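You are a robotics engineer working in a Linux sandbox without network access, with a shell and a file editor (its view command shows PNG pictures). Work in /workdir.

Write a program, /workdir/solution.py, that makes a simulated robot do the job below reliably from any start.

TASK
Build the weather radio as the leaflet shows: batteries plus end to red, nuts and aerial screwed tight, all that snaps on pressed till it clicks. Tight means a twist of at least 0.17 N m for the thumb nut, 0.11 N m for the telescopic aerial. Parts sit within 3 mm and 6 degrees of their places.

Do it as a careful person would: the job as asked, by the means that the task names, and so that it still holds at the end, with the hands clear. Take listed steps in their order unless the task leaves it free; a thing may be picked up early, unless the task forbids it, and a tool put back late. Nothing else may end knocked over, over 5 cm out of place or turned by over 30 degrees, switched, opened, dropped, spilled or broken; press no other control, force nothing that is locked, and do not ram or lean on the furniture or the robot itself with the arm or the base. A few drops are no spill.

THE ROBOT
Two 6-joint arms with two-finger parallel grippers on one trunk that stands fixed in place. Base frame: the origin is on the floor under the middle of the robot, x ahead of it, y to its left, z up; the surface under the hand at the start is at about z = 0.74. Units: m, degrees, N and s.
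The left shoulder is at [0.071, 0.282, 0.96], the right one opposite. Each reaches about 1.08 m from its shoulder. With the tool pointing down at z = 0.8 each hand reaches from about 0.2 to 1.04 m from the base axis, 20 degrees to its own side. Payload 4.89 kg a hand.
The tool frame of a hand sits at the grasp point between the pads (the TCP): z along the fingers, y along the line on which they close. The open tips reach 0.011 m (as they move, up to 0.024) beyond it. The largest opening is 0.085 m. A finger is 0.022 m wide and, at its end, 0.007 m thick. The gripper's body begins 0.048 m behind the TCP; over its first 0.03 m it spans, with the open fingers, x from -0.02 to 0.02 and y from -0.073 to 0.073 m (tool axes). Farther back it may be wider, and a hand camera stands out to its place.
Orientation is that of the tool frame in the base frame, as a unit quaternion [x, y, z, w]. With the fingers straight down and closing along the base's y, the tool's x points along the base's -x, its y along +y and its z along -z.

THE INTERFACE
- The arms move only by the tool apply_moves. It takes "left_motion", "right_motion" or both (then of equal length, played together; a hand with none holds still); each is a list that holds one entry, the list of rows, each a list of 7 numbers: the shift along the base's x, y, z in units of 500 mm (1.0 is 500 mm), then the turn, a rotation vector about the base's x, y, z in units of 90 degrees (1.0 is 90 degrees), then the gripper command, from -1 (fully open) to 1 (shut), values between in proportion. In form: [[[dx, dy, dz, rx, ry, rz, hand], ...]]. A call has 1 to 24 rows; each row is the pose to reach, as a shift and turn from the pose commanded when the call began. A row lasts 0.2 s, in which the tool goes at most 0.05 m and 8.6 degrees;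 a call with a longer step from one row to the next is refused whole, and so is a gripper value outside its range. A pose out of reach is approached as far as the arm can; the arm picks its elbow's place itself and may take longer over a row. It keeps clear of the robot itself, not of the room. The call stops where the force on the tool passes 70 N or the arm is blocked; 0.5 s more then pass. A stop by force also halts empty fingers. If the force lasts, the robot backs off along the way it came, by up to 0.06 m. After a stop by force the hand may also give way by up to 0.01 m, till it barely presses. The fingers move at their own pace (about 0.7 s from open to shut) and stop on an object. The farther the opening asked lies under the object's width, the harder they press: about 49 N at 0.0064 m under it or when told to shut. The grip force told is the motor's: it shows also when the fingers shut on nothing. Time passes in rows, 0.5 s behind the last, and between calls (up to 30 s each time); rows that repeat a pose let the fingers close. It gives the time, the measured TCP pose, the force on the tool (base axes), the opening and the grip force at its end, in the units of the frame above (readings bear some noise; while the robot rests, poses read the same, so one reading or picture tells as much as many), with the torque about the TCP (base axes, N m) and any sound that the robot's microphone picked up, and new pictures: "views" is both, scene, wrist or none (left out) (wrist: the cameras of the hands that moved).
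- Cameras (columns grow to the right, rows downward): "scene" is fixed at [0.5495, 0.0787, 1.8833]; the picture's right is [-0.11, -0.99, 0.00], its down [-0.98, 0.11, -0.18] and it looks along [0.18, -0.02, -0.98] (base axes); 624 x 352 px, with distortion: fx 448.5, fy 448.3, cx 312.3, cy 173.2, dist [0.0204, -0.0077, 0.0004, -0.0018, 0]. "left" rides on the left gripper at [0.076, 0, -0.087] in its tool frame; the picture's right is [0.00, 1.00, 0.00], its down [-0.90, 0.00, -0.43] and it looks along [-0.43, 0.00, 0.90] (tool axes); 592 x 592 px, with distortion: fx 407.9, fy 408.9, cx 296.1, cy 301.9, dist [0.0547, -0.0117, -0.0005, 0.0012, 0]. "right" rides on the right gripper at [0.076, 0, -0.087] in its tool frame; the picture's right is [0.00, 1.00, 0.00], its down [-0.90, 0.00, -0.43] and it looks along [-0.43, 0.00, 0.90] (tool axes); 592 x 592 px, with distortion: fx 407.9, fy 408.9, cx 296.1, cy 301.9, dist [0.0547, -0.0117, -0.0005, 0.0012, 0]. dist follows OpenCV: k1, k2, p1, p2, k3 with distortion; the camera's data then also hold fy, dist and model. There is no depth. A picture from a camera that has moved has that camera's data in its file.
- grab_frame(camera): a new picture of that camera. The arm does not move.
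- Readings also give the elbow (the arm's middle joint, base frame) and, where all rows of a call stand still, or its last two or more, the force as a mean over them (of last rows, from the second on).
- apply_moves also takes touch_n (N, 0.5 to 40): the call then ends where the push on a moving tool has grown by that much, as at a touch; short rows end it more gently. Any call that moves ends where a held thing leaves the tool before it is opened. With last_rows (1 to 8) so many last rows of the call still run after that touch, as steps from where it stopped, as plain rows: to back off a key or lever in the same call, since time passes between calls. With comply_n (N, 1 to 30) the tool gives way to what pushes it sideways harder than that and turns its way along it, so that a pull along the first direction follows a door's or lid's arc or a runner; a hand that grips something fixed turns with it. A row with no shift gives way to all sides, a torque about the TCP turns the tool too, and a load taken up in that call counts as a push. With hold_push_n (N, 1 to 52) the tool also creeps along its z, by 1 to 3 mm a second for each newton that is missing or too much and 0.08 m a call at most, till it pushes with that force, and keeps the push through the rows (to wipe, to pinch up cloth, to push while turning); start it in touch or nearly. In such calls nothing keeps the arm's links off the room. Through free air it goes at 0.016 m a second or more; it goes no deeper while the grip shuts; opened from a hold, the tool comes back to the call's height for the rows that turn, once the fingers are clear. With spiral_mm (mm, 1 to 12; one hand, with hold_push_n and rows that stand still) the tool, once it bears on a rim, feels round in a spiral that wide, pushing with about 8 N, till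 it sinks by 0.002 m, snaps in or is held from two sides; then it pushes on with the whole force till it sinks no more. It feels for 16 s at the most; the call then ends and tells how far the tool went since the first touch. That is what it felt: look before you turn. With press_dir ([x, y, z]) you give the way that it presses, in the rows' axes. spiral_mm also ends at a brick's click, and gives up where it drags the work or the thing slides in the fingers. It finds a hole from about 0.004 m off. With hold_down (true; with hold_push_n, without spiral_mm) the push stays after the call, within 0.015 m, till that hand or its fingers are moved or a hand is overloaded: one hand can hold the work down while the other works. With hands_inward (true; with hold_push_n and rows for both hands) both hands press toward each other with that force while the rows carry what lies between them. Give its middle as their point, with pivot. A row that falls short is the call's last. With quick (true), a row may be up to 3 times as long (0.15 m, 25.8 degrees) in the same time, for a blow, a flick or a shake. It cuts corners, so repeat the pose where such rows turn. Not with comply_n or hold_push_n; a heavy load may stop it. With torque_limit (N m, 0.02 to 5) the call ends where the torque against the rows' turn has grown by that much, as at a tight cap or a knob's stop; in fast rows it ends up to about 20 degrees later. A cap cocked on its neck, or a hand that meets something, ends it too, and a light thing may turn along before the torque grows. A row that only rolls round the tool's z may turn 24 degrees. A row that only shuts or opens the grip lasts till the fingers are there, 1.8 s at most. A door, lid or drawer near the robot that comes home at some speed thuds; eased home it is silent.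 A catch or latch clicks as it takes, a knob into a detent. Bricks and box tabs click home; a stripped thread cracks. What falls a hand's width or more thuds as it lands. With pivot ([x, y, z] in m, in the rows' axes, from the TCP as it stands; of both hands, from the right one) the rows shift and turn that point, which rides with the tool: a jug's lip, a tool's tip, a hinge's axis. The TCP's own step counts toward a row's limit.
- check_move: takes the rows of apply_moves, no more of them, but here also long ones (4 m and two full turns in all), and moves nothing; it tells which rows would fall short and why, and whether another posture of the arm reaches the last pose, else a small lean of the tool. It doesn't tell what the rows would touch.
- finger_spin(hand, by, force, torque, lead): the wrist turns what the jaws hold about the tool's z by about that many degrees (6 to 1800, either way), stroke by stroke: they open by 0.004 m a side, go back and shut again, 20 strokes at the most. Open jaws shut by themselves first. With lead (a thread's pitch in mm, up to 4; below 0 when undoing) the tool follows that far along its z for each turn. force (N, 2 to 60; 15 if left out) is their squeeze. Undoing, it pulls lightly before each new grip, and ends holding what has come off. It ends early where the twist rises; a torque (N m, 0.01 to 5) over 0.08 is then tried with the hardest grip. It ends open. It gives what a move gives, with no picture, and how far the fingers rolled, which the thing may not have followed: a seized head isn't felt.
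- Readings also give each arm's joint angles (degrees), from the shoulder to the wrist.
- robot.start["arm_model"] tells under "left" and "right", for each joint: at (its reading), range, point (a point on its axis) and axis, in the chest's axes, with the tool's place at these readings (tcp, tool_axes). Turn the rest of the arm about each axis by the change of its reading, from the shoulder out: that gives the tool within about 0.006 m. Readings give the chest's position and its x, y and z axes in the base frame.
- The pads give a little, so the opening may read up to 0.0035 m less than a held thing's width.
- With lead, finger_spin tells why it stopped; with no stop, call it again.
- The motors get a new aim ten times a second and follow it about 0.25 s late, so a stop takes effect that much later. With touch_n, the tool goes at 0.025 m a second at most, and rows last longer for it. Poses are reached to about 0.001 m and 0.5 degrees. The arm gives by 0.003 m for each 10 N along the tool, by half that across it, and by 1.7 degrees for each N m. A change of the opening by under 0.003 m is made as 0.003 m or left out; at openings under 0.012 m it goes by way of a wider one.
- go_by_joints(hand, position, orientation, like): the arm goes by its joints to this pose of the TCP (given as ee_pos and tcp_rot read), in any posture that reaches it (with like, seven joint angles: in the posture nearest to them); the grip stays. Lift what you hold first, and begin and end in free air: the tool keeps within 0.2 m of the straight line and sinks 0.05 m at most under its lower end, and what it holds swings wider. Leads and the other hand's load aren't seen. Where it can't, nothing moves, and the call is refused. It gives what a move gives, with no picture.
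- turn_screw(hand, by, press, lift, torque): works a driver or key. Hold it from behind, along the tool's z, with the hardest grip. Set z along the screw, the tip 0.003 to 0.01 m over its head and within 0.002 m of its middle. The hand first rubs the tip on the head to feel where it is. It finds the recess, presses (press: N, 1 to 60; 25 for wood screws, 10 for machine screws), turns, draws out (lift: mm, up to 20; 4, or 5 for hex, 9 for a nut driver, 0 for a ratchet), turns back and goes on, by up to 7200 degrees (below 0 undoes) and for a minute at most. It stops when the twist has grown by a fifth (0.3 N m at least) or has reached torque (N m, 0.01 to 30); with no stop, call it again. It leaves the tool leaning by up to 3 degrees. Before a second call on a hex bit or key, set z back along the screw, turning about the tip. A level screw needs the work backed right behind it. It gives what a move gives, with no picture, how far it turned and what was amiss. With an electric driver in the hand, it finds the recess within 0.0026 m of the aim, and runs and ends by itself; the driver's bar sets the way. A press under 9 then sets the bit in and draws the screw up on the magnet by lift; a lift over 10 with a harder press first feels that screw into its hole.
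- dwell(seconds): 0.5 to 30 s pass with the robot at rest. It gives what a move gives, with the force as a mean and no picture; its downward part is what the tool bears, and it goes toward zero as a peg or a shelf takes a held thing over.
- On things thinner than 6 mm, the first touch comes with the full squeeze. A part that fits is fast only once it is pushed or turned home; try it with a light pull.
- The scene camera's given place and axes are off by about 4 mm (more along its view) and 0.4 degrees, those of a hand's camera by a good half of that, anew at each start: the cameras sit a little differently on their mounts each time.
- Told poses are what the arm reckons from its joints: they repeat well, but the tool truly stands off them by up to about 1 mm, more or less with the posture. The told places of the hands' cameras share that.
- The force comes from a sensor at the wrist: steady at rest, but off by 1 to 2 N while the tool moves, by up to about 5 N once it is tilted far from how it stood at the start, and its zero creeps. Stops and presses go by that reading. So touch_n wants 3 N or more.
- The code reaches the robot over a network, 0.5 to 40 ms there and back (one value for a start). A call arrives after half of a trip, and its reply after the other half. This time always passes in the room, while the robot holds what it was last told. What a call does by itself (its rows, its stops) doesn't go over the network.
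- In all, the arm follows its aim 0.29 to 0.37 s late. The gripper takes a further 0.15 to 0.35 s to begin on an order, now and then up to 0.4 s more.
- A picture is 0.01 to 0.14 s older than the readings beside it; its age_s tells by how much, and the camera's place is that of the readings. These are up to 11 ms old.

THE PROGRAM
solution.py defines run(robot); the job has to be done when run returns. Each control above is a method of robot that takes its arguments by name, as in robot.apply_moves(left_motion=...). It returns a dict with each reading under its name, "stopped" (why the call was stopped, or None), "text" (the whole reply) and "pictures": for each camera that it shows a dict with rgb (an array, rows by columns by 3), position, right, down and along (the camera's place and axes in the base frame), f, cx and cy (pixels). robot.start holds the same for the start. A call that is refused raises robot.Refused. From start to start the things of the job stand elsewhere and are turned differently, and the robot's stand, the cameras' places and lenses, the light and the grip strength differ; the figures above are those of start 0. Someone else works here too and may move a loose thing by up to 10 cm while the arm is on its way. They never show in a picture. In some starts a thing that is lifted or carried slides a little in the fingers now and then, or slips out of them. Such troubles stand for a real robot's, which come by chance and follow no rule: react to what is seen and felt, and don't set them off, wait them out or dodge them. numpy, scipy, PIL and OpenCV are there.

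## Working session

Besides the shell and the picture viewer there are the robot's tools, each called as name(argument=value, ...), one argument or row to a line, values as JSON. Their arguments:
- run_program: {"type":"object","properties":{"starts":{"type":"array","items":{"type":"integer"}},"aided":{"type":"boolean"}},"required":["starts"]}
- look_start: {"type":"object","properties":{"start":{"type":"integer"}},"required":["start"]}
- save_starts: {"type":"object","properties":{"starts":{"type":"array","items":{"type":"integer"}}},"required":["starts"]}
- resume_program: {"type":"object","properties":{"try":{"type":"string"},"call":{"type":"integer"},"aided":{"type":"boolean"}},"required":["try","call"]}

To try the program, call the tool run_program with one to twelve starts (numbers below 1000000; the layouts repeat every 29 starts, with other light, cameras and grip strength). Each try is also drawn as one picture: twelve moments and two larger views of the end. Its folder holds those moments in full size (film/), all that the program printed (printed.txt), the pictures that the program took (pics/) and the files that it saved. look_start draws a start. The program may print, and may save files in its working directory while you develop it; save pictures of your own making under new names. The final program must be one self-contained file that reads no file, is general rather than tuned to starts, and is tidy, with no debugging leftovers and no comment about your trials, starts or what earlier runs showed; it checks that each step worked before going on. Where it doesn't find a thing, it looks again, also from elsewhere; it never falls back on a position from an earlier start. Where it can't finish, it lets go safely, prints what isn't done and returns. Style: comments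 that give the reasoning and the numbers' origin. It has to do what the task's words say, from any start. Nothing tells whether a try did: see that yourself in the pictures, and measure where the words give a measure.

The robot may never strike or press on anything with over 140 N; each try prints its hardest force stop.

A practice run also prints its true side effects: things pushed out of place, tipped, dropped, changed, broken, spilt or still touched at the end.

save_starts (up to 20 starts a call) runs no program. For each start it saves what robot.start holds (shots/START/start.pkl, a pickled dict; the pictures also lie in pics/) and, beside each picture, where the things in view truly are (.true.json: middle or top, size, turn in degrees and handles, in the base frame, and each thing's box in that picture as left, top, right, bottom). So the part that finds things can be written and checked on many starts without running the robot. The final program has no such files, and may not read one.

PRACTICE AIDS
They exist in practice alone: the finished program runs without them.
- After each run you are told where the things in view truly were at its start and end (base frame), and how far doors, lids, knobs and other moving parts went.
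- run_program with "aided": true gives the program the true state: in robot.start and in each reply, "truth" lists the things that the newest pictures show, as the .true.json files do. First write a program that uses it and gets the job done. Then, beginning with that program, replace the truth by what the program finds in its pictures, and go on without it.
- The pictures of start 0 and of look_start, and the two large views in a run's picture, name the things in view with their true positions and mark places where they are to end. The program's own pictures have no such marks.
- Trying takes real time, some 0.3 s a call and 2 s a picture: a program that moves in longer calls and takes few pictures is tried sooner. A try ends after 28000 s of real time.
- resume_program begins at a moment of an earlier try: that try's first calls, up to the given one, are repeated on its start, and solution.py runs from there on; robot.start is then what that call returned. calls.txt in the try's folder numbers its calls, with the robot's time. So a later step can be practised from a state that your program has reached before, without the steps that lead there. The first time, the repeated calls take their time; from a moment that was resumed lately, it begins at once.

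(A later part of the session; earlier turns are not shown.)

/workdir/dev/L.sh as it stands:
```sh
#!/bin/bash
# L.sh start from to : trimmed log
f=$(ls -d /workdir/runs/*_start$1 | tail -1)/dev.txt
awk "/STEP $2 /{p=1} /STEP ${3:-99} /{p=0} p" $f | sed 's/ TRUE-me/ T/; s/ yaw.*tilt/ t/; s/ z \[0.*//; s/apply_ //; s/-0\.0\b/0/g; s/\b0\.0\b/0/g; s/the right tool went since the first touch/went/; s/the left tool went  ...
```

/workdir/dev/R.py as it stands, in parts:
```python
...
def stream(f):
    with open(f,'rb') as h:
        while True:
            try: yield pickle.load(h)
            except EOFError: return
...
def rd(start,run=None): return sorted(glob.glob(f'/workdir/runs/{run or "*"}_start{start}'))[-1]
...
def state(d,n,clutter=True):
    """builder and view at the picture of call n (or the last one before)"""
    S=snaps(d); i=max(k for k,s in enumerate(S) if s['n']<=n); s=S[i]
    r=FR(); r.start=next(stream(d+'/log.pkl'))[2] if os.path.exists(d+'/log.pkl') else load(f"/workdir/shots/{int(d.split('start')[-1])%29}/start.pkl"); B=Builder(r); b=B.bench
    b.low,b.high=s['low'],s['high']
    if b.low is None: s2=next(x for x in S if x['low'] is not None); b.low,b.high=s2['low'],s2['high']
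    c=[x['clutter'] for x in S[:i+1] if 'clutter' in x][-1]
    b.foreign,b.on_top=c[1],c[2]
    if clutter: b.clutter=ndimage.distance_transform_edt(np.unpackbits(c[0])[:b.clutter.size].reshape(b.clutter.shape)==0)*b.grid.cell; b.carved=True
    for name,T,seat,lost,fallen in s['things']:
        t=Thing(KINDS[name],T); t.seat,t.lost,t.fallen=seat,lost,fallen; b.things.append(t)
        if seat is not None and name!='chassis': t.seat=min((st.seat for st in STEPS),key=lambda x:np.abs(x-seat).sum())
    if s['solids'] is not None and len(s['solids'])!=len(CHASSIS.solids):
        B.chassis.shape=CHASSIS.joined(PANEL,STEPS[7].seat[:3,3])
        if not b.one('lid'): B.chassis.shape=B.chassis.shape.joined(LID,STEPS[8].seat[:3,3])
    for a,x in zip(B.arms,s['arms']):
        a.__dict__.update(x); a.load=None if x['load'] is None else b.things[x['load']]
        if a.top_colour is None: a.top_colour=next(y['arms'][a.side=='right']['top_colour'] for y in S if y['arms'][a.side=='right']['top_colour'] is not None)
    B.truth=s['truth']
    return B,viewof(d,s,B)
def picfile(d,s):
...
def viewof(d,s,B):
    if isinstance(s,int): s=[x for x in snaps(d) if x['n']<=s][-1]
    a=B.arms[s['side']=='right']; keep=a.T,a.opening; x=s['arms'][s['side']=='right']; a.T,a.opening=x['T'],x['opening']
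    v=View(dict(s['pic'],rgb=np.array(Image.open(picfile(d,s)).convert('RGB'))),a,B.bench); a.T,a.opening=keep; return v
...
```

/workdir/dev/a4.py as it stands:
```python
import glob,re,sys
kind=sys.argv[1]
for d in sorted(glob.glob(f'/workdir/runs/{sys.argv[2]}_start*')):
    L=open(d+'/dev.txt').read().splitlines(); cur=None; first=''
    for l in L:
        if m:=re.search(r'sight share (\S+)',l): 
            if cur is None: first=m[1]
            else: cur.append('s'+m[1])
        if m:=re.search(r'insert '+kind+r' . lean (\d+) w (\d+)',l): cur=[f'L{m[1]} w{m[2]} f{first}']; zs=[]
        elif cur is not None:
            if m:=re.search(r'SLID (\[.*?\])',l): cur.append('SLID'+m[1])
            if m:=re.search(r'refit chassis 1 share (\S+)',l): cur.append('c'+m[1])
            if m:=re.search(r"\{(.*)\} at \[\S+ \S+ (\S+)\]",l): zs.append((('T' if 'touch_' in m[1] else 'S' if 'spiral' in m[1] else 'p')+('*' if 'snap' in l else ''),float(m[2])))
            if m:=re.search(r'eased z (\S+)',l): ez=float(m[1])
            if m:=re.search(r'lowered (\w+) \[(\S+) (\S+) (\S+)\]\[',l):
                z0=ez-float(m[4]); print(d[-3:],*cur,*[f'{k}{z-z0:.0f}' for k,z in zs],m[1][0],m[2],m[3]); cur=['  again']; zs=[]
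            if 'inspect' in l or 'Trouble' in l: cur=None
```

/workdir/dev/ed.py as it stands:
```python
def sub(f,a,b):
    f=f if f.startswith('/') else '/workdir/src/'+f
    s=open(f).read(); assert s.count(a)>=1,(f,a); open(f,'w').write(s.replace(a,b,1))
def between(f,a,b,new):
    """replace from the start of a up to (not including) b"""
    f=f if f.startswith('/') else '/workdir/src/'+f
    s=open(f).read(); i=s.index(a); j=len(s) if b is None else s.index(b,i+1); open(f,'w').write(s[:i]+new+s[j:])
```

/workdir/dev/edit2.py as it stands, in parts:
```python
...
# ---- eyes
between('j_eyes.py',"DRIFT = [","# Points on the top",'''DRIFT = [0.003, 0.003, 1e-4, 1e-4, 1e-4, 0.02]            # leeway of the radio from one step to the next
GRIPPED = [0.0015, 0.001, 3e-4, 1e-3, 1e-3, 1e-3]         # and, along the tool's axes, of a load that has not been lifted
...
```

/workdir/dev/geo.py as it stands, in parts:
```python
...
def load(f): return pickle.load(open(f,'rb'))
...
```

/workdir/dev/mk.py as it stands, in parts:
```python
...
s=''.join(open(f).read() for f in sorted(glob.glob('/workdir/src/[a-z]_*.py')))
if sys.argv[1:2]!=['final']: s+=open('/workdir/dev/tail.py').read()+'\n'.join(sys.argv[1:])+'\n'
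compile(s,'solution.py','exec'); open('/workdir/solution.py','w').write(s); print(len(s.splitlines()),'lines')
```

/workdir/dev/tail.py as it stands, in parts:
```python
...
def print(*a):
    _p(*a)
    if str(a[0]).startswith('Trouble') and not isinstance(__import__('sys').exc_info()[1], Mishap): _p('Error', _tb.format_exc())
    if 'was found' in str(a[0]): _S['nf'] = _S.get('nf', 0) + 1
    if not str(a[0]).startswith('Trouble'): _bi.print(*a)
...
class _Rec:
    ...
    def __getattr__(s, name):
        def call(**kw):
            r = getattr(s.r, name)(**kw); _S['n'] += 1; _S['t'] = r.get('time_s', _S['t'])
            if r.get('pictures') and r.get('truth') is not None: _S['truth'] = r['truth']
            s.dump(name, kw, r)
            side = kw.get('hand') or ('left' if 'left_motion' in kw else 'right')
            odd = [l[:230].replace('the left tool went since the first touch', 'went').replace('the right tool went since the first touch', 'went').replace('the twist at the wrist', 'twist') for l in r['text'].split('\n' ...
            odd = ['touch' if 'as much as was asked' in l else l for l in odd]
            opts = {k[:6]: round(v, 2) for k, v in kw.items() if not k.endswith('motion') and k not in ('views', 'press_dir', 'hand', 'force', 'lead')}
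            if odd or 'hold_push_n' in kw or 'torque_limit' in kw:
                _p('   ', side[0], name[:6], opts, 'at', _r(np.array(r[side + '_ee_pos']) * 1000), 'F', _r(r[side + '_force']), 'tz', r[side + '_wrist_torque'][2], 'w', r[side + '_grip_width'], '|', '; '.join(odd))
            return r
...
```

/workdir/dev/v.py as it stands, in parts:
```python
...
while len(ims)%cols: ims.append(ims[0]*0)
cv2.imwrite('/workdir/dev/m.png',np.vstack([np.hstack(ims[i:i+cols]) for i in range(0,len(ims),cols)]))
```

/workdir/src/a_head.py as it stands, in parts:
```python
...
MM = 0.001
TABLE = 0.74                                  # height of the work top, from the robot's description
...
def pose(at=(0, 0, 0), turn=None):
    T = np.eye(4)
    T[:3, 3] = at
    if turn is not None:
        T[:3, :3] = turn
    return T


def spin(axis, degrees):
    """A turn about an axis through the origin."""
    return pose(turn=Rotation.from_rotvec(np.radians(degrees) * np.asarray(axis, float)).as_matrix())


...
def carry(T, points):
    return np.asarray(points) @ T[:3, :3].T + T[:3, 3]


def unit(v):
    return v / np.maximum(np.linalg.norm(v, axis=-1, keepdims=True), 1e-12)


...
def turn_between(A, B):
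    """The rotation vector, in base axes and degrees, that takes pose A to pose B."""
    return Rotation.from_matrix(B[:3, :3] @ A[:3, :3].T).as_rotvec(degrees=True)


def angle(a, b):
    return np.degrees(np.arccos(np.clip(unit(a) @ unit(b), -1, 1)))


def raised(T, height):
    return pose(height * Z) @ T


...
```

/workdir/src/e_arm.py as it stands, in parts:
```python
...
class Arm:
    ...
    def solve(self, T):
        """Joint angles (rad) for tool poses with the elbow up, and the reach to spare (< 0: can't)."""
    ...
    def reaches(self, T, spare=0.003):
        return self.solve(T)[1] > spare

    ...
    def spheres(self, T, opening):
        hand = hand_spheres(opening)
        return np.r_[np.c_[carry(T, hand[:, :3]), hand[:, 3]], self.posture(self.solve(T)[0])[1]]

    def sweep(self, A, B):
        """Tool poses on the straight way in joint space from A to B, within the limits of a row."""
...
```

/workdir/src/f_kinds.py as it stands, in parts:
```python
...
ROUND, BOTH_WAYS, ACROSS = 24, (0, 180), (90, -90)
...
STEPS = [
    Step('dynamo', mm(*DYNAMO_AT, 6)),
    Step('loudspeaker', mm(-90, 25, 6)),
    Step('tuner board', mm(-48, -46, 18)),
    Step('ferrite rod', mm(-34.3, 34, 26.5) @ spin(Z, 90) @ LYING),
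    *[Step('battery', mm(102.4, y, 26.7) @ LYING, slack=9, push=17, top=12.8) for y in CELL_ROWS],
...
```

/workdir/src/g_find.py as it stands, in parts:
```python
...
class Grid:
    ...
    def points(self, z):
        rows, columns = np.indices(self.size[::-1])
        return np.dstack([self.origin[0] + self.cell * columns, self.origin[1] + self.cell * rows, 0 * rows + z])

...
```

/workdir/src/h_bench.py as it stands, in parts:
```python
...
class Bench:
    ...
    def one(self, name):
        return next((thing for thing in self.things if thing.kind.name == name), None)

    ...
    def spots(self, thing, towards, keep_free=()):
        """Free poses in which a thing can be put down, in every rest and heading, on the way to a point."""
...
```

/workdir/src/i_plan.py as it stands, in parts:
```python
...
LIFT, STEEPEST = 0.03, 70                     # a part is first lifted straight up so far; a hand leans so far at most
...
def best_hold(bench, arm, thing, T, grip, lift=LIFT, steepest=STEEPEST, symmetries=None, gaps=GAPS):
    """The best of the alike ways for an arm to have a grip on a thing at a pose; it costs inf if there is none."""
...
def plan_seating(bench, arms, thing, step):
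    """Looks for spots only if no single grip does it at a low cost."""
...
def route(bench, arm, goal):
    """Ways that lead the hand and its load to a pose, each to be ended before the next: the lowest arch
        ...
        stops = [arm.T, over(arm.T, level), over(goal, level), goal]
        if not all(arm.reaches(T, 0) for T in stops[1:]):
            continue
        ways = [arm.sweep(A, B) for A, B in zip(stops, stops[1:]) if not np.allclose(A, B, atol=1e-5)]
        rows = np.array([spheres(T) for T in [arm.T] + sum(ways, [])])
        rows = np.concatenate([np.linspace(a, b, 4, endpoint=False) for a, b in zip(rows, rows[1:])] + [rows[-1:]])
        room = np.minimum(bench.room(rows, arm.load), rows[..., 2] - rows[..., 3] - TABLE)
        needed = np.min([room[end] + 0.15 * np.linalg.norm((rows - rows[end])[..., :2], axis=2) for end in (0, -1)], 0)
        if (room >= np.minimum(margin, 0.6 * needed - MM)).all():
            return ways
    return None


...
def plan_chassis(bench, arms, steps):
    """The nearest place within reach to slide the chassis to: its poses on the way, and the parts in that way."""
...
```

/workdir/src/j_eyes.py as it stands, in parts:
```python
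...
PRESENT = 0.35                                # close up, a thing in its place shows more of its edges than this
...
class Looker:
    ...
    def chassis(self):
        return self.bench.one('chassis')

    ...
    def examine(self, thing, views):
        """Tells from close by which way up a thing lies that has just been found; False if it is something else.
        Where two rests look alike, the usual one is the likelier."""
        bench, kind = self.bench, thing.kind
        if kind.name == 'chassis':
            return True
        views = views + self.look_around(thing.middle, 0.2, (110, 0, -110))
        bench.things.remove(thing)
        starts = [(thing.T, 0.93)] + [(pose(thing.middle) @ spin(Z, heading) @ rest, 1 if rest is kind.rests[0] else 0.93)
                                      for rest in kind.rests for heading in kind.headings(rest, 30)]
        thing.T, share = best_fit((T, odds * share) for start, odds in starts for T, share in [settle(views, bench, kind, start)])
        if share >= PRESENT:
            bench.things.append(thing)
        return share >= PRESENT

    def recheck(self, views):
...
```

```bash
cd /workdir/dev; cat > e.py <<'E'
from ed import *
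sub('/workdir/dev/R.py',"    return B,viewof(d,s,B)","    return B,(viewof(d,s,B) if glob.glob(d+'/pics/*.png') else None)")
E
python e.py; export OPENBLAS_NUM_THREADS=1; python a4.py bulb '02[678]'; cat a1.py; ls ../runs/028_start172
```

```text
116 L45 w14 f0.46 s0.61 SLID[0.4 -0.4 0.9] c0.79 T 0.1 0.4
118 L45 w14 f0.54 s0.66 c0.75 T 0.0 -0.3
124 L67 w14 f0.72 s0.47 s0.34 s0.35 s0.39 s0.48 s0.28 c0.77 T2 F 0.5 0.2
124   again s0.48 s0.36 s0.35 s0.38 s0.43 s0.30 c0.77 T2 F -0.5 -0.2
124   again s0.50 s0.39 s0.27 s0.40 s0.46 s0.26 c0.76 T2 F -0.2 -0.3
124   again s0.53 c0.76 T1 T 0.6 -0.5
128 L45 w14 f0.62 s0.60 c0.77 T1 T -0.3 0.2
133 L45 w14 f0.42 s0.63 c0.78 T -0.2 0.2
139 L67 w14 f0.46 s0.45 c0.81 T-0 T 0.5 0.2
149 L45 w14 f0.31 s0.45 c0.73 T -0.6 0.1
152 L45 w14 f0.74 s0.37 s0.27 s0.11 s0.35 s0.30 s0.22 c0.75 T1 T 0.1 0.1
154 L45 w14 f0.43 s0.53 c0.78 T 0.2 -0.1
155 L45 w14 f0.56 s0.48 c0.77 T2 F 0.3 -0.1
155   again s0.41 c0.77 T3 F -0.1 -0.2
155   again s0.55 c0.76 T -0.2 -0.1
156 L45 w14 f0.45 s0.73 c0.89 p47 p57 p61 p46 p45 p45 T16 T-2 T -0.5 -0.1
158 L45 w14 f0.55 s0.38 s0.49 s0.32 s0.37 s0.48 s0.15 SLID[7.9 -0.2 3.3] c0.68 p11 p48 p47 p45 T17 T17 F 0.5 0.1
158   again s0.62 c0.79 p59 p42 p42 p45 T15 T0 T 0.0 0.4
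159 L67 w14 fnan s0.60 c0.76 T2 F -0.2 -0.2
159   again s0.59 c0.76 T3 F 0.3 0.2
159   again s0.64 c0.77 T-2 T -0.2 -0.0
160 L45 w14 f0.45 s0.70 c0.74 T-0 T 0.2 0.3
161 L45 w14 f0.35 s0.72 c0.80 T0 T -0.1 0.4
163 L45 w14 f0.54 s0.66 c0.76 T 0.4 0.3
164 L67 w14 f0.71 s0.48 s0.19 s0.28 s0.18 s0.29 s0.21 c0.64 T2 F 0.0 -0.2
164   again s0.49 s0.17 s0.29 s0.16 s0.30 s0.20 c0.63 T3 F -0.1 -0.8
164   again s0.50 c0.63 T -0.2 0.0
165 L67 w14 f0.16 s0.35 SLID[0.9 -0.1 1.7] c0.77 T12 F -0.3 -0.2
165   again s0.30 SLID[0.9 -0.1 1.7] c0.79 T0 T -0.3 0.8
169 L67 w14 f0.09 s0.34 SLID[1.2 -0.2 2.9] c0.81 T0 T 0.4 -0.2
170 L45 w14 f0.69 s0.72 c0.65 T1 T 0.1 0.8
174 L45 w14 f0.58 s0.57 c0.72 T-2 T -0.4 -0.5
from R import *
def recede(b):
    solid=b.clutter==0
    leaflet = b.foreign & solid[0] & (np.abs(b.grid.points(0)[..., 1]) < 0.45)
    before = leaflet & (b.grid.cell * (leaflet.cumsum(1) - 1) <= 0.5 * b.heights[:, None, None])
    b.clutter = ndimage.distance_transform_edt(~solid | before) * b.grid.cell
def h(x): return f"{x.arm.side[0]} lean {angle(x.tool[:3, 2], -Z):.0f} w {x.grip.width * 1000:.0f} open {x.opening * 1000:.0f} cost {x.cost:.1f} at {x.tool[:3, 3].round(3)}"
if __name__=='__main__':
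  for st,n,name,si in ((138,448,'small knob',12),(144,255,'lid',8)):
    B,v=state(rd(st),n); recede(B.bench)
    for a in B.arms: a.load=None
    for t in [t for t in B.bench.movable() if t.kind.name==name]:
        t0=time.time(); legs=plan_seating(B.bench,B.arms,t,STEPS[si]); print(st,name,t.middle.round(3),t.T[2,:3].round(2),time.time()-t0)
        for l in legs or (): print('   ',h(l[0]),'->',h(l[2]))
        B.carry_over=lambda th,legs:print('   free',th.kind.name,h(legs[0][0]),'->',h(legs[0][2]))
        B.look_around=lambda *a:[]; B.recheck=lambda v:0
        t0=time.time()
        try: B.free(t)
        except Mishap as e: print(e)
        print(time.time()-t0)
calls.txt
dev.txt
film.png
log.pkl
printed.txt
snaps.pkl
solution.py
```

```bash
cd /workdir; W=150 dev/L.sh 172 0 | tail -50 | awk '!s[substr($0,6)]++'; echo; grep -n "STEP" runs/028_start173/dev.txt | tail -30 | head -8
```

```text
[71] refit crank 2 0.88 [0.1 0.2 0][0 0 0.1] 
[73] gripped 43.2 F [0.2 -0.1 0.6]
[74] sight 0.75 [-0.4 0.2 0][0 0 0] 
[76] SABOTAGE tilt crank
[78] Trouble: the crank was dropped on purpose.
[78] RECOVER
[80] SEARCH crank
[84] refit loudspeaker 2 0.61 [0.4 -0.2 0][0 0 2.8] T [0 1.0 0] t 0
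[84] refit tuning knob 2 0.93 [0.5 0.2 0][0 0 0] T [0 0 1.0] t 0
[84] refit thumb nut 2 0.92 [-0.3 0.9 0][0 0 0] T [0 -1.0 0] t 0
[84] refit small knob 2 0.95 [0.2 0.4 0][0 0 0] T [0 0 1.0] t 0
[84] refit small knob 2 0.95 [0.1 -1.3 0][0 0 0] T [-1.0 1.0 1.0] t 0
[84] refit bulb 2 0.62 [0.5 -1.0 0][0 0 0] 
[84] find crank 0.67 [0.609 -0.002 0.749][-0.17 0.98 0]
[91] examined crank True [0.609 -0.002 0.749] up [-0.17 0.98 0] 
[91] STEP 0 dynamo cpu 37 t 208
[91] Trouble: the crank can not be cleared out of the way of the chassis.
[91] STEP 0 dynamo cpu 39 t 208
[91] STEP 0 dynamo cpu 42 t 208
[91] STEP 0 dynamo cpu 44 t 208
[91] STEP 0 dynamo cpu 47 t 208
[91] STEP 0 dynamo cpu 49 t 208
[91] STEP 0 dynamo cpu 51 t 208
[91] STEP 0 dynamo cpu 54 t 208
[91] STEP 0 dynamo cpu 56 t 208
[91] STEP 0 dynamo cpu 58 t 208
[91] STEP 0 dynamo cpu 61 t 208
[92] Not done: ['dynamo']
[92] END cpu 63

22:[33] STEP 0 dynamo cpu 21 t 76
51:[80] STEP 1 loudspeaker cpu 24 t 175
74:[117] STEP 2 tuner board cpu 26 t 239
89:[137] STEP 3 ferrite rod cpu 27 t 272
104:[159] STEP 4 battery cpu 27 t 307
120:[181] STEP 5 battery cpu 29 t 343
129:[197] STEP 5 battery cpu 31 t 374
142:[220] STEP 5 battery cpu 34 t 416
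```

```bash
cd /workdir; W=230 dev/L.sh 158 15 16 | head -40; cd dev; cat > a5.py <<'E'
from a1 import *
def topmap(B,extra=(),f='/workdir/dev/m.png',pts=()):
    b=B.bench; sc=1000
    im=np.full((700,1400,3),255,np.uint8)
    def px(p): p=np.asarray(p); return np.int32(np.stack([(0.65-p[...,1])*sc,(1.2-p[...,0])*sc],-1))
    P=b.grid.points(TABLE)
    for m,c in ((~b.on_top,(200,200,200)),(b.foreign,(200,220,255)),(b.clutter[0]==0,(80,80,200))):
        for p in px(P[m]): cv2.rectangle(im,tuple(p-4),tuple(p+3),c,-1)
    for t in b.things:
        for cs in carry(t.T,t.shape.corners): cv2.polylines(im,[cv2.convexHull(px(cs))],True,(0,0,0),1)
        cv2.putText(im,t.kind.name,tuple(px(t.middle)),0,.4,(255,0,0))
    for s,T in extra: cv2.polylines(im,[cv2.convexHull(px(carry(T,s.corners).reshape(-1,3)))],True,(0,160,0),1)
    for p in pts: cv2.circle(im,tuple(px(p[:3])),int(p[3]*sc) if len(p)>3 else 3,(0,0,255),1)
    cv2.imwrite(f,im)
if __name__=='__main__':
    B,v=state(rd(172),91); b=B.bench
    for a in B.arms: a.load=None
    way,bl=plan_chassis(b,B.arms,STEPS); print([t.kind.name for t in bl])
    t=b.one('crank'); print(t.T.round(3))
    sp=b.spots(t,way[-1][:3,3],[(B.chassis.shape,T) for T in way]); print(len(sp))
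    for a in B.arms:
        print(a.side,[round(best_hold(b,a,t,t.T,g).cost,1) for g in t.kind.grips])
    topmap(B,[(B.chassis.shape,way[-1])]+[(t.shape,T) for T in sp[::7]])
E
OPENBLAS_NUM_THREADS=1 python a5.py
```

```text
[504] STEP 15 bulb cpu 41 t 1196
[504] take bulb r lean 45 w 14 open 36 cost 1.3 at [0.643 -0.387 0.766]
[505] l {} at [450.0 449.7 1050.3] F [0.1 -1.2 0.6] tz 0.05 w 0 | stops so far: 1, the hardest at 109 N
[506] r {} at [604.0 -427.7 822.7] F [0.4 2.2 0.3] tz -0.09 w 0.036 | stops so far: 1, the hardest at 109 N
[507] r {} at [603.1 -427.7 822.8] F [0.2 2.0 0.4] tz -0.09 w 0.036 | stops so far: 1, the hardest at 109 N
[508] r {} at [603.1 -427.6 822.8] F [0.2 2.1 0.4] tz -0.1 w 0.036 | stops so far: 1, the hardest at 109 N
[508] refit bulb 1 0.97 [0.1 1.0 0][0 0 -1.0] 
[509] r {'touch_': 6} at [625.2 -402.8 791.0] F [-0.2 1.6 0.6] tz -0.09 w 0.036 | stops so far: 1, the hardest at 109 N
[510] r {} at [625.1 -403.0 791.0] F [-0.3 1.7 0.8] tz -0.11 w 0.036 | stops so far: 1, the hardest at 109 N
[510] refit bulb 2 0.96 [0.3 0.2 0][0 0 -0.1] 
[511] r {'touch_': 6} at [643.3 -385.9 766.1] F [0.2 2.4 0.5] tz -0.13 w 0.036 | stops so far: 1, the hardest at 109 N
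[512] r {} at [643.3 -385.0 765.7] F [0.2 2.3 0.7] tz -0.11 w 0.0136 | stops so far: 1, the hardest at 109 N
[512] gripped 13.6 F [0.2 2.3 0.7]
[513] r {} at [643.3 -385.0 765.7] F [0 2.2 0.5] tz -0.12 w 0.0136 | stops so far: 1, the hardest at 109 N
[513] sight 0.55 [0.1 0.1 0][0 0 0] 
[514] r {} at [642.9 -385.6 795.4] F [0.2 2.3 -0.1] tz -0.13 w 0.0136 | stops so far: 1, the hardest at 109 N
[514] insert bulb r lean 45 w 14 open 36 cost 1.3 at [0.826 0.014 0.819]
[515] r {} at [643.0 -385.6 826.3] F [0 1.8 0.2] tz -0.12 w 0.0136 | stops so far: 1, the hardest at 109 N
[516] r {} at [825.5 15.2 863.2] F [0.8 1.1 2.8] tz 0.06 w 0.0136 | stops so far: 1, the hardest at 109 N
[517] r {} at [825.7 14.4 862.3] F [1.2 0.9 2.6] tz 0.09 w 0.0136 | stops so far: 1, the hardest at 109 N
[517] sight 0.38 [0 0.1 0.1][0 0 0] 
[517] sight 0.49 [0.9 -0.2 3.3][0 0.7 0] 
[517] sight 0.32 [2.1 0.1 6.4][0 0.3 0] 
[517] sight 0.37 [-1.5 0.1 -4.7][0 -0.2 0] 
[517] sight 0.48 [1.3 0.4 2.8][0.1 -0.6 0.1] 
[517] sight 0.15 [0.1 0 0.7][0 0.3 0] 
[517] SLID [7.9 -0.2 3.3][0 0.7 0] 
[517] refit chassis 1 0.68 [0.2 0.4 0][0 0 -0.3] 
[518] r {} at [828.6 6.9 860.8] F [0.5 1.9 2.9] tz 0.06 w 0.0136 | stops so far: 1, the hardest at 109 N
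[519] r {'touch_': 6} at [828.4 7.2 832.3] F [0.8 1.1 4.0] tz 0.06 w 0.0136 | stops so far: 1, the hardest at 109 N
[520] r {'touch_': 4} at [828.4 7.0 832.3] F [1.1 0.6 3.8] tz 0.06 w 0.0136 | stops so far: 1, the hardest at 109 N; touch
[520] eased z 832.3 F [0.6 -1.3 0.9]
[520] lowered False [0.5 0.1 16.9][-0.3 -0.1 -0.1] F [1.1 0.6 3.8] []
[521] r {} at [827.6 6.9 877.6] F [1.3 1.4 2.1] tz 0.1 w 0.0136 | stops so far: 1, the hardest at 109 N
[522] r {} at [828.7 6.4 860.3] F [0.4 1.3 2.4] tz 0.03 w 0.0136 | stops so far: 1, the hardest at 109 N
[523] r {} at [828.6 6.5 860.4] F [0.7 0.9 2.6] tz 0.05 w 0.0136 | stops so far: 1, the hardest at 109 N
[523] sight 0.62 [0.2 0.1 0.3][0 -0.2 0] 
[523] refit chassis 1 0.79 [0 0.4 0][0 0 0] 
[524] r {} at [826.3 14.9 863.3] F [0.5 1.5 2.7] tz 0.04 w 0.0136 | stops so far: 1, the hardest at 109 N
[525] r {'touch_': 6} at [827.2 14.9 833.6] F [1.0 1.0 2.9] tz 0.08 w 0.0136 | stops so far: 1, the hardest at 109 N
['loudspeaker', 'crank']
[[ 0.045  0.008  0.999  0.595]
 [ 0.984  0.173 -0.046 -0.013]
 [-0.174  0.985  0.     0.751]
 [ 0.     0.     0.     1.   ]]
144
left [inf, inf, inf, inf, inf, inf, inf, inf, inf, inf, inf, inf, inf, inf, inf, inf, inf, inf, inf, inf, inf, inf, inf, inf, inf, inf, inf, inf, inf, inf, inf, inf, inf, inf, inf, inf, inf, inf, inf, inf, inf, inf, inf, inf, inf, inf, inf, inf, inf, inf, inf, inf, inf, inf, inf, inf, inf, inf, inf, inf, inf, inf]
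right [inf, inf, inf, inf, inf, inf, inf, inf, inf, inf, inf, inf, inf, inf, inf, inf, inf, inf, inf, inf, inf, inf, inf, inf, inf, inf, inf, inf, inf, inf, inf, inf, inf, inf, inf, inf, inf, inf, inf, inf, inf, inf, inf, inf, inf, inf, inf, inf, inf, inf, inf, inf, inf, inf, inf, inf, inf, inf, inf, inf, inf, inf]
```

View /workdir/dev/m.png

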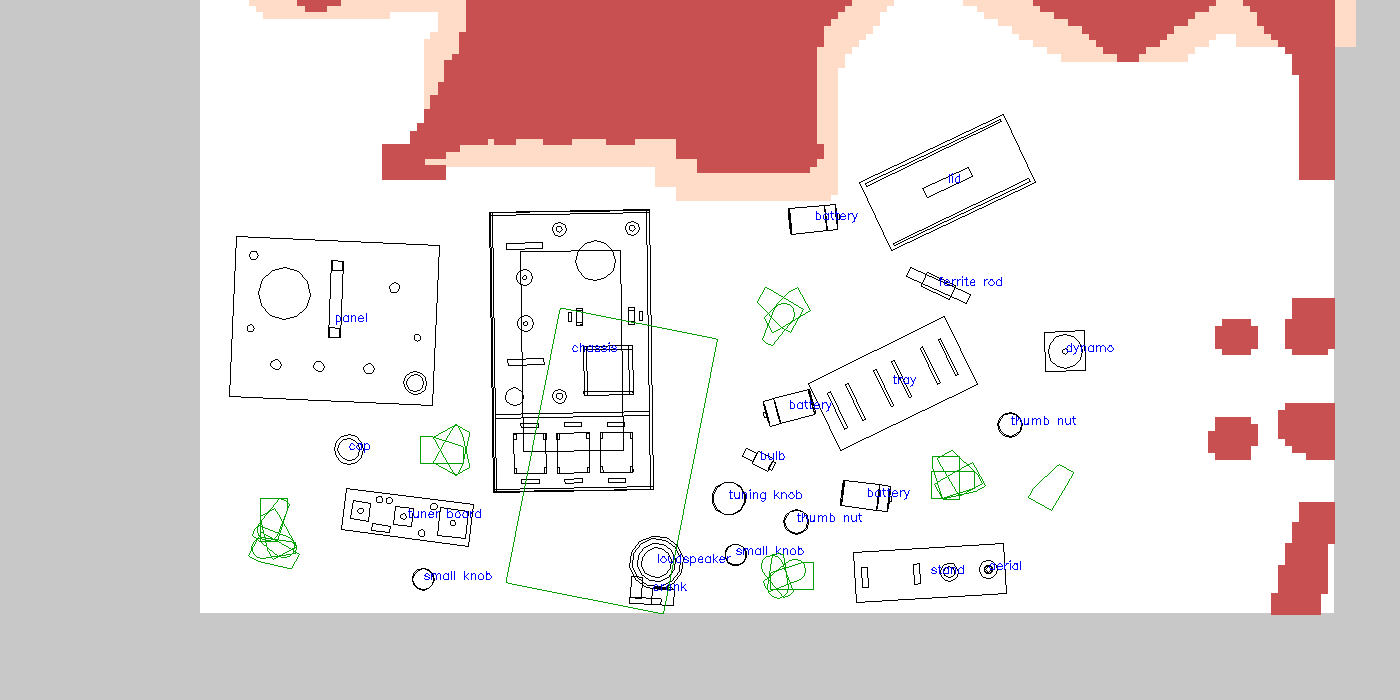

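```bash
cd /workdir; W=170 dev/L.sh 173 5 6 | sed -n '23,70p' | awk '!s[substr($0,6,40)]++'; cd dev; cat > a6.py <<'E'
from a5 import *
B,v=state(rd(173),255); b=B.bench
for a in B.arms: print(a.side,a.T[:3,3].round(3),a.load and a.load.kind.name, angle(a.T[:3,2],-Z), a.opening, np.degrees(a.solve(a.T)[0]).round(), a.solve(a.T)[1])
L=list(stream(rd(173)+'/log.pkl')); r=L[255][2]; print(r['right_ee_pos'],r['right_tcp_rot'],r['right_grip_width'],r['right_joint angles'])
topmap(B,pts=B.arms[1].spheres(B.arms[1].T,B.arms[1].opening))
E
OPENBLAS_NUM_THREADS=1 python a6.py
```

```text
[220] STEP 5 battery cpu 34 t 416
[220] take battery r lean 0 w 25 open 47 cost 0 at [0.742 -0.349 0.771]
[223] refit battery 1 0.78 [-0.1 -0.1 0][0 0 1.1] T [0 1.0 0] t 0
[225] refit battery 2 0.76 [0 0.1 0][0 0 -0.1] T [0 1.0 0] t 0
[227] gripped 25.5 F [-0.4 0.3 1.1]
[228] sight 0.54 [-0.1 0.2 0][0 0 0] T [-1.0 1.0 0] t 0
[230] SABOTAGE tilt battery
[232] Trouble: the battery was dropped on purpose.
[232] RECOVER
[234] SEARCH battery
[239] refit aerial 2 0.73 [-0.5 0.5 0][0 0 0.1] T [1.0 0 0] t 0
[239] refit bulb 2 0.58 [-0.1 1.0 0][0 0 -0.1] 
[239] find battery 0.49 [0.72 -0.315 0.765][0 0 1.0] T [0 0 0] t 90
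[247] examined battery True [0.72 -0.315 0.765] up [0 0 1.0] T [0 0 0] t 90
[247] STEP 5 battery cpu 38 t 470
[247] take battery r lean 45 w 25 open 47 cost 1.3 at [0.938 -0.388 0.774]
[249] refit battery 1 0.81 [-1.9 0.3 0][0 0 -5.4] T [1.0 0 0] t 90
[251] refit battery 2 0.75 [-0.3 0.1 0][0 0 -9.2] T [2.0 -1.0 0] t 90
[253] gripped 25.3 F [0.1 0.2 0.3]
[254] sight 0.57 [0.1 0 0][0 0 0] T [2.0 -1.0 0] t 90
[255] put_down r lean 45 w 25 open 47 cost 1.3 at [0.783 -0.395 0.771]
[255] Trouble: the right hand has no free way.
left [0.45 0.45 1.05] None 0.0 0.0255 [ 24. -16. 117.   0.   0. -25.] 0.39048230880591545
right [ 0.936 -0.383  0.774] battery 44.914886695833935 0.0253 [-4. 61. 78. 45. -7. -7.] 0.18047498376065696
[0.9362, -0.383, 0.8036] [0.113, 0.918, -0.047, 0.378] 0.0253 [-4.5, 57.6, 0.0, 78.4, 180.4, 96.8, 6.8]
```

View /workdir/dev/m.png

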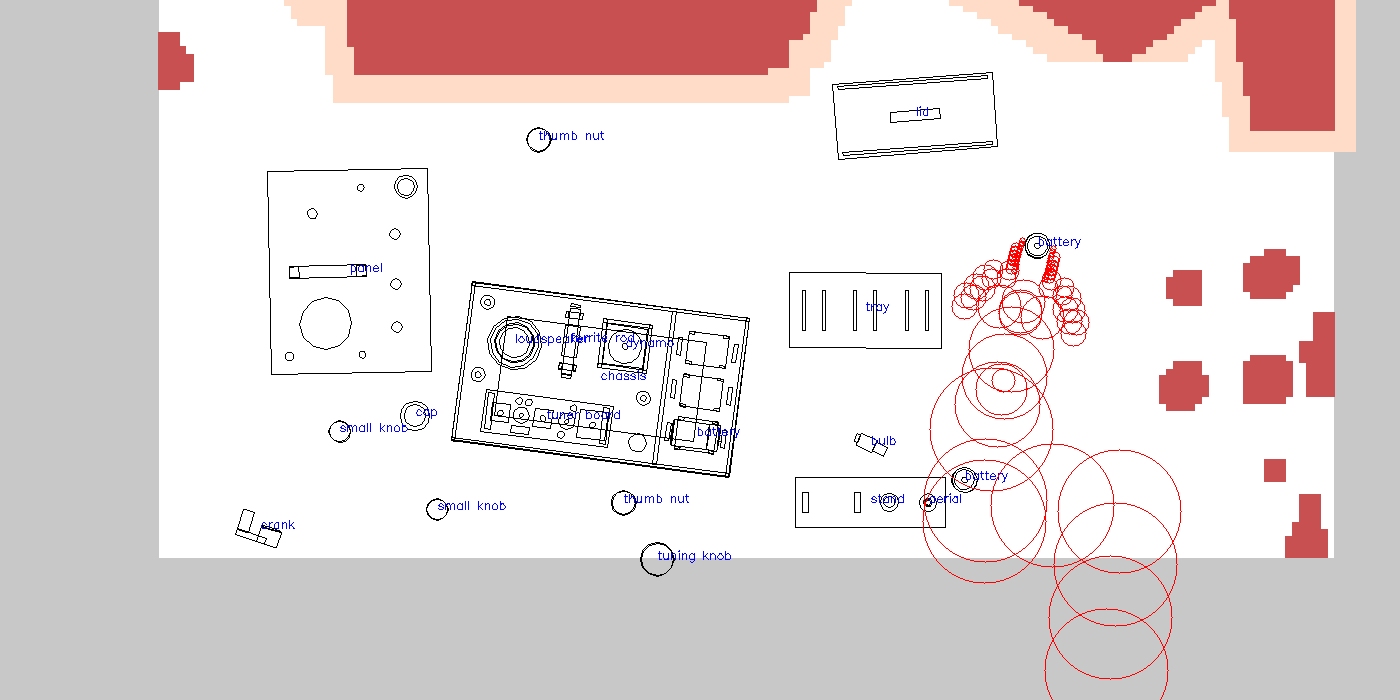

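```bash
cd /workdir; grep -n "^\[25[5-9]\]" runs/028_start173/dev.txt | cut -c1-140 | head -24; cd dev; cat > a6.py <<'E'
from a5 import *
B,v=state(rd(173),255); b=B.bench; a=B.arms[1]; t=a.load; a.load=None
legs=plan_seating(b,B.arms,t,STEPS[5])
for l in legs: print(h(l[0]),'->',h(l[2]))
a.load=t; a.T=raised(a.T,LIFT); t.T=a.T@a.in_hand; a.asked=0
goal=raised(legs[0][2].tool,LIFT)
print(np.degrees(a.solve(goal)[0]).round(),a.solve(goal)[1], route(b,a,goal) is None)
arm=a
def spheres(T):
        load = carry(T @ arm.in_hand, arm.load.shape.block) if arm.load else np.zeros((0, 3))
        return np.r_[arm.spheres(T, max(arm.opening, arm.asked)), np.c_[load, np.zeros(len(load))]]
def over(T, level):
        lowest = (spheres(T)[:, 2] - spheres(T)[:, 3]).min()
        T, inward = raised(T, max(0, level - lowest)), pose(0.005 * unit((arm.base - T[:3, 3]) * (1, 1, 0)))
        for _ in range(40):
            if arm.reaches(T): break
            T = inward @ T
        return T
for level in TABLE+np.array([.06,.1,.16,.3]):
    stops = [arm.T, over(arm.T, level), over(goal, level), goal]
    ways = [arm.sweep(A, B_) for A, B_ in zip(stops, stops[1:]) if not np.allclose(A, B_, atol=1e-5)]
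    rows = np.array([spheres(T) for T in [arm.T] + sum(ways, [])])
    room = np.minimum(b.room(rows, arm.load), rows[..., 2] - rows[..., 3] - TABLE)
    i,j=np.unravel_index(room.argmin(),room.shape); print(level,[len(w) for w in ways],i,j,room.shape,room.min(),rows[i,j].round(3),room[-1].min())
E
OPENBLAS_NUM_THREADS=1 python a6.py
```

```text
162:[255]  put_down r lean 45 w 25 open 47 cost 1.3 at [0.783 -0.395 0.771]
163:[255] Trouble: the right hand has no free way.
164:[255] RECOVER
165:[255]  put_down r lean 45 w 25 open 47 cost 1.3 at [0.711 -0.494 0.774]
166:[255] Trouble: the right hand has no free way.
167:[255] RECOVER
168:[255]  put_down r lean 45 w 25 open 47 cost 1.3 at [0.879 -0.403 0.774]
169:[255] Trouble: the right hand has no free way.
170:[255] RECOVER
171:[255]  put_down r lean 45 w 25 open 47 cost 1.3 at [0.878 -0.408 0.774]
172:[255] Trouble: the right hand has no free way.
173:[255] RECOVER
174:[255]  put_down r lean 45 w 25 open 47 cost 1.3 at [0.713 -0.49 0.774]
175:[255] Trouble: the right hand has no free way.
176:[255] RECOVER
177:[255]  put_down r lean 45 w 25 open 47 cost 1.3 at [0.71 -0.499 0.774]
178:[255] Trouble: the right hand has no free way.
179:[255] RECOVER
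180:[255]  put_down r lean 45 w 25 open 47 cost 1.3 at [0.879 -0.413 0.774]
181:[255] Trouble: the right hand has no free way.
182:[255] RECOVER
183:[255]  put_down r lean 45 w 25 open 47 cost 1.3 at [0.76 -0.392 0.774]
184:[255] Trouble: the right hand has no free way.
185:[255] RECOVER
r lean 45 w 25 open 47 cost 1.3 at [ 0.936 -0.393  0.774] -> r lean 45 w 25 open 47 cost 1.3 at [ 0.783 -0.395  0.771]
r lean 0 w 25 open 47 cost 0.0 at [ 0.778 -0.387  0.771] -> r lean 1 w 25 open 33 cost 0.6 at [ 0.807 -0.052  0.785]
[-18.  59.  53. -37.  28. -32.] 0.08699114252751905 True
0.8 [1, 14, 1] 8 149 (17, 150) -0.024058683269629344 [ 0.878 -0.404  0.716  0.   ] 0.03
0.84 [2, 14, 2] 0 112 (19, 150) -0.007101977550288838 [ 0.678 -0.334  0.885  0.062] 0.03
0.9 [3, 14, 3] 0 112 (21, 150) -0.007101977550288838 [ 0.678 -0.334  0.885  0.062] 0.03
1.04 [7, 14, 7] 0 112 (29, 150) -0.007101977550288838 [ 0.678 -0.334  0.885  0.062] 0.03
```

```bash
cd /workdir/dev; cat > e.py <<'E'
from ed import *
sub('/workdir/dev/tail.py',"'strokes', 'picture'))]","'strokes', 'picture', 'stops so far'))]")
sub('/workdir/dev/a4.py',"for l in L:\n","for l in L:\n        if l.endswith(' N') and 'stops so far' in l and 'hold_p' not in l: continue\n")
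sub('i_plan.py',"np.minimum(margin, 0.6 * needed - MM)","np.minimum(margin, np.minimum(0.6 * needed, needed) - MM)")
sub('j_eyes.py',"""        if share >= PRESENT:
            thing.T = T
        return share
""","""        if share >= PRESENT:                              # a round part's turn about its axis doesn't show, and stays
            thing.T = T @ spin(Z, -turn_between(thing.T, T) @ T[:3, 2] * (len(thing.kind.symmetries) >= ROUND))
        return share
""")
E
python e.py; python a4.py battery '02[678]' | cut -c1-110
```

```text
116 L0 w25 f0.57 s0.61 c0.59 T7 p5 p5 p*-0 T -0.3 0.4
116 L0 w25 f0.51 s0.63 c0.70 T8 p8 p*0 T 0.7 0.5
116 L0 w25 f0.52 s0.62 c0.49 T20 p8 p8 p*-0 T 1.0 0.3
118 L1 w25 f0.52 s0.57 c0.65 T22 p22 S8 p*2 T 0.6 -0.0
118 L1 w25 f0.48 s0.59 c0.49 T8 p8 p*1 T -0.5 0.3
118 L1 w25 f0.52 s0.64 c0.47 T8 p8 p*1 T -0.3 -0.1
124 L1 w25 f0.52 s0.62 c0.68 T21 p20 S*1 T 0.7 -0.7
124 L1 w25 f0.57 s0.62 c0.67 T10 p9 S*2 T 1.3 -0.6
124 L1 w25 f0.65 s0.62 c0.46 T9 p9 S*2 T -0.8 -0.3
128 L0 w25 f0.52 s0.59 c0.54 T8 p8 p*0 T -0.2 0.5
128 L15 w25 f0.56 s0.64 c0.66 T8 p7 p*0 T 0.5 0.3
128 L0 w25 f0.57 s0.61 c0.48 T8 p8 p*0 T -0.5 0.1
133 L1 w25 f0.55 s0.57 c0.69 T9 p8 p7 p*1 T 1.0 0.3
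133 L15 w25 f0.61 s0.58 c0.60 T11 p10 S*3 T -0.4 0.4
133 L1 w25 f0.69 s0.63 SLID[0.3 -0.0 -1.9] c0.52 T9 p9 p*1 T -0.4 0.2
138 L1 w25 f0.51 s0.62 c0.67 T8 p7 p*0 T 0.6 0.6
138 L1 w25 f0.49 s0.60 c0.63 T20 p13 p8 p7 p*-1 T 0.7 0.4
138 L1 w25 f0.64 s0.63 c0.48 T6 p4 p4 p*-1 T -0.6 0.2
139 L0 w25 f0.50 s0.60 c0.70 T22 p22 S6 p*1 T 1.2 0.2
139 L0 w25 f0.55 s0.62 c0.68 T9 p8 p*1 T 1.1 0.5
139 L0 w25 f0.65 s0.51 c0.43 T21 p9 p8 p8 p*1 T -0.5 0.1
144 L1 w25 f0.38 s0.57 c0.67 T8 p8 p*1 T 0.3 0.8
144 L1 w25 f0.53 s0.52 c0.51 T8 p8 p*0 T -0.7 0.6
144 L1 w25 f0.52 s0.54 c0.47 T7 p7 p*-0 T 0.5 0.5
149 L0 w25 f0.57 s0.53 c0.53 T8 p4 p4 p*0 T -0.4 -0.2
149 L0 w25 f0.62 s0.57 c0.71 T8 p7 p7 p*1 T 0.5 0.6
149 L15 w25 f0.43 s0.56 c0.60 T8 p5 p5 p*-0 T 0.7 0.3
152 L0 w25 f0.54 s0.50 c0.50 T8 p8 p*0 T -0.1 0.2
152 L0 w25 f0.71 s0.53 c0.52 T8 p8 p*1 T -0.4 -0.1
152 L0 w25 f0.47 s0.57 c0.48 T8 p8 p*0 T 0.6 0.4
154 L0 w25 f0.67 s0.52 c0.56 T7 p4 p3 p*1 T 0.1 0.1
154 L0 w25 f0.58 s0.59 c0.53 T8 p8 p*-0 T -0.0 0.1
154 L0 w25 f0.56 s0.65 c0.52 T8 p8 p*0 T -0.1 0.2
155 L0 w25 f0.52 s0.56 c0.70 T19 p19 S*-1 T 0.7 0.3
155 L15 w25 f0.74 s0.57 c0.54 T8 p7 p*0 T -0.3 0.3
155 L0 w25 f0.58 s0.59 c0.48 T8 p4 p4 p*-0 T -0.7 0.4
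156 L0 w25 f0.53 s0.65 SLID[0.3 -0.6 -1.3] c0.61 T8 p8 p*2 T -0.4 -0.3
156 L15 w25 f0.58 s0.62 c0.59 T8 p8 p*1 T 0.2 -0.3
156 L15 w25 f0.60 s0.68 c0.72 T9 p8 p*0 T -0.5 -0.0
158 L15 w25 f0.72 s0.65 c0.65 T7 p3 p3 p*-0 T -0.3 0.1
158 L15 w25 f0.63 s0.73 c0.51 T8 p6 p6 p*-1 T -0.6 0.2
158 L0 w25 f0.62 s0.65 c0.61 T7 p7 p*-0 T -0.4 0.1
159 L0 w25 f0.49 s0.61 c0.73 T7 p4 p4 p*-0 T 0.7 0.3
159 L0 w25 f0.62 s0.53 SLID[-0.1 0.0 -1.4] c0.50 T8 p7 p*1 T 0.6 -0.4
159 L0 w25 f0.55 s0.63 c0.47 T7 p4 p4 p*-0 T -0.4 -0.1
160 L0 w25 f0.54 s0.63 c0.67 T7 p7 p*0 T 0.5 0.4
160 L0 w25 f0.56 s0.57 SLID[0.1 0.3 -1.7] c0.49 T9 p4 p*2 T -0.8 0.6
160 L0 w25 f0.54 s0.62 c0.50 T6 p6 p*-1 T 0.0 0.2
161 L0 w25 f0.53 s0.61 c0.73 T20 p9 p8 p*0 T 0.4 0.8
161 L0 w25 f0.53 s0.63 c0.69 T8 p7 p*0 T 0.5 0.3
161 L0 w25 f0.53 s0.62 c0.48 T8 p8 p*-0 T 0.6 0.4
163 L0 w25 f0.54 s0.61 c0.69 T14 p8 p8 p*0 T 0.6 0.4
163 L0 w25 f0.55 s0.60 c0.68 T20 p14 p8 p7 p*0 T 1.1 0.5
163 L0 w25 f0.53 s0.62 c0.49 T21 p21 S*1 T 1.1 -0.8
164 L0 w25 f0.60 s0.51 SLID[0.2 0.7 -0.0] c0.59 T8 p8 p*1 T 0.2 0.3
164 L0 w25 f0.45 s0.60 SLID[-0.0 0.2 -1.5] c0.56 T9 p9 p*2 T -0.5 0.2
164 L0 w25 f0.48 s0.64 c0.52 T8 p8 p*0 T -0.2 -0.3
165 L0 w25 f0.54 s0.59 c0.72 T8 p8 p*0 T 0.6 0.2
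165 L0 w25 f0.53 s0.59 c0.68 T20 p10 p8 p7 p*0 T 0.9 0.5
165 L0 w25 f0.51 s0.59 c0.56 T8 p8 p*-0 T 0.5 -0.3
169 L0 w25 f0.64 s0.53 c0.55 T18 p12 p7 p7 p*0 T 0.3 0.3
169 L0 w25 f0.58 s0.47 c0.53 T8 p8 p*1 T -0.6 -0.1
169 L0 w25 f0.52 s0.62 c0.48 T8 p8 p*0 T 0.8 0.0
170 L16 w25 f0.59 s0.67 c0.63 T7 p6 p*-2 T -0.1 -0.2
170 L1 w25 f0.66 s0.59 c0.48 T7 p7 p*-1 T -0.2 -0.3
170 L1 w25 f0.67 s0.60 c0.57 T18 p7 p7 p*-0 T -0.9 -0.1
171 L0 w25 f0.46 s0.59 c0.71 T19 p12 p8 p7 p*-1 T 0.5 0.2
171 L15 w25 f0.65 s0.56 c0.52 T7 p7 p3 p3 T -0.1 -0.1
171 L0 w25 f0.51 s0.59 c0.47 T20 p9 p8 p8 p*0 T 0.9 0.4
173 L1 w25 f0.52 s0.59 c0.64 T8 p8 p*1 T 0.4 0.4
174 L0 w25 f0.59 s0.64 c0.55 T8 p8 p*0 T -0.3 0.2
174 L0 w25 f0.48 s0.63 c0.68 T8 p7 p7 p*0 T 0.7 0.4
174 L0 w25 f0.49 s0.62 c0.49 T8 p8 p*0 T 0.5 0.1
175 L0 w25 f0.52 s0.63 c0.47 T22 p22 S9 p*2 T 1.3 -0.8
175 L0 w25 f0.53 s0.58 c0.50 T22 p11 p9 p9 S3 p*1 T 1.7 -0.5
175 L15 w25 f0.51 s0.64 SLID[0.9 -0.1 -2.8] c0.47 T19 p14 p11 p11 S8 p8 T -3.1 0.4
175 L0 w25 f0.24 s0.22 c0.42 T0 p0 S-0 p-0 T -1.3 2.2
```

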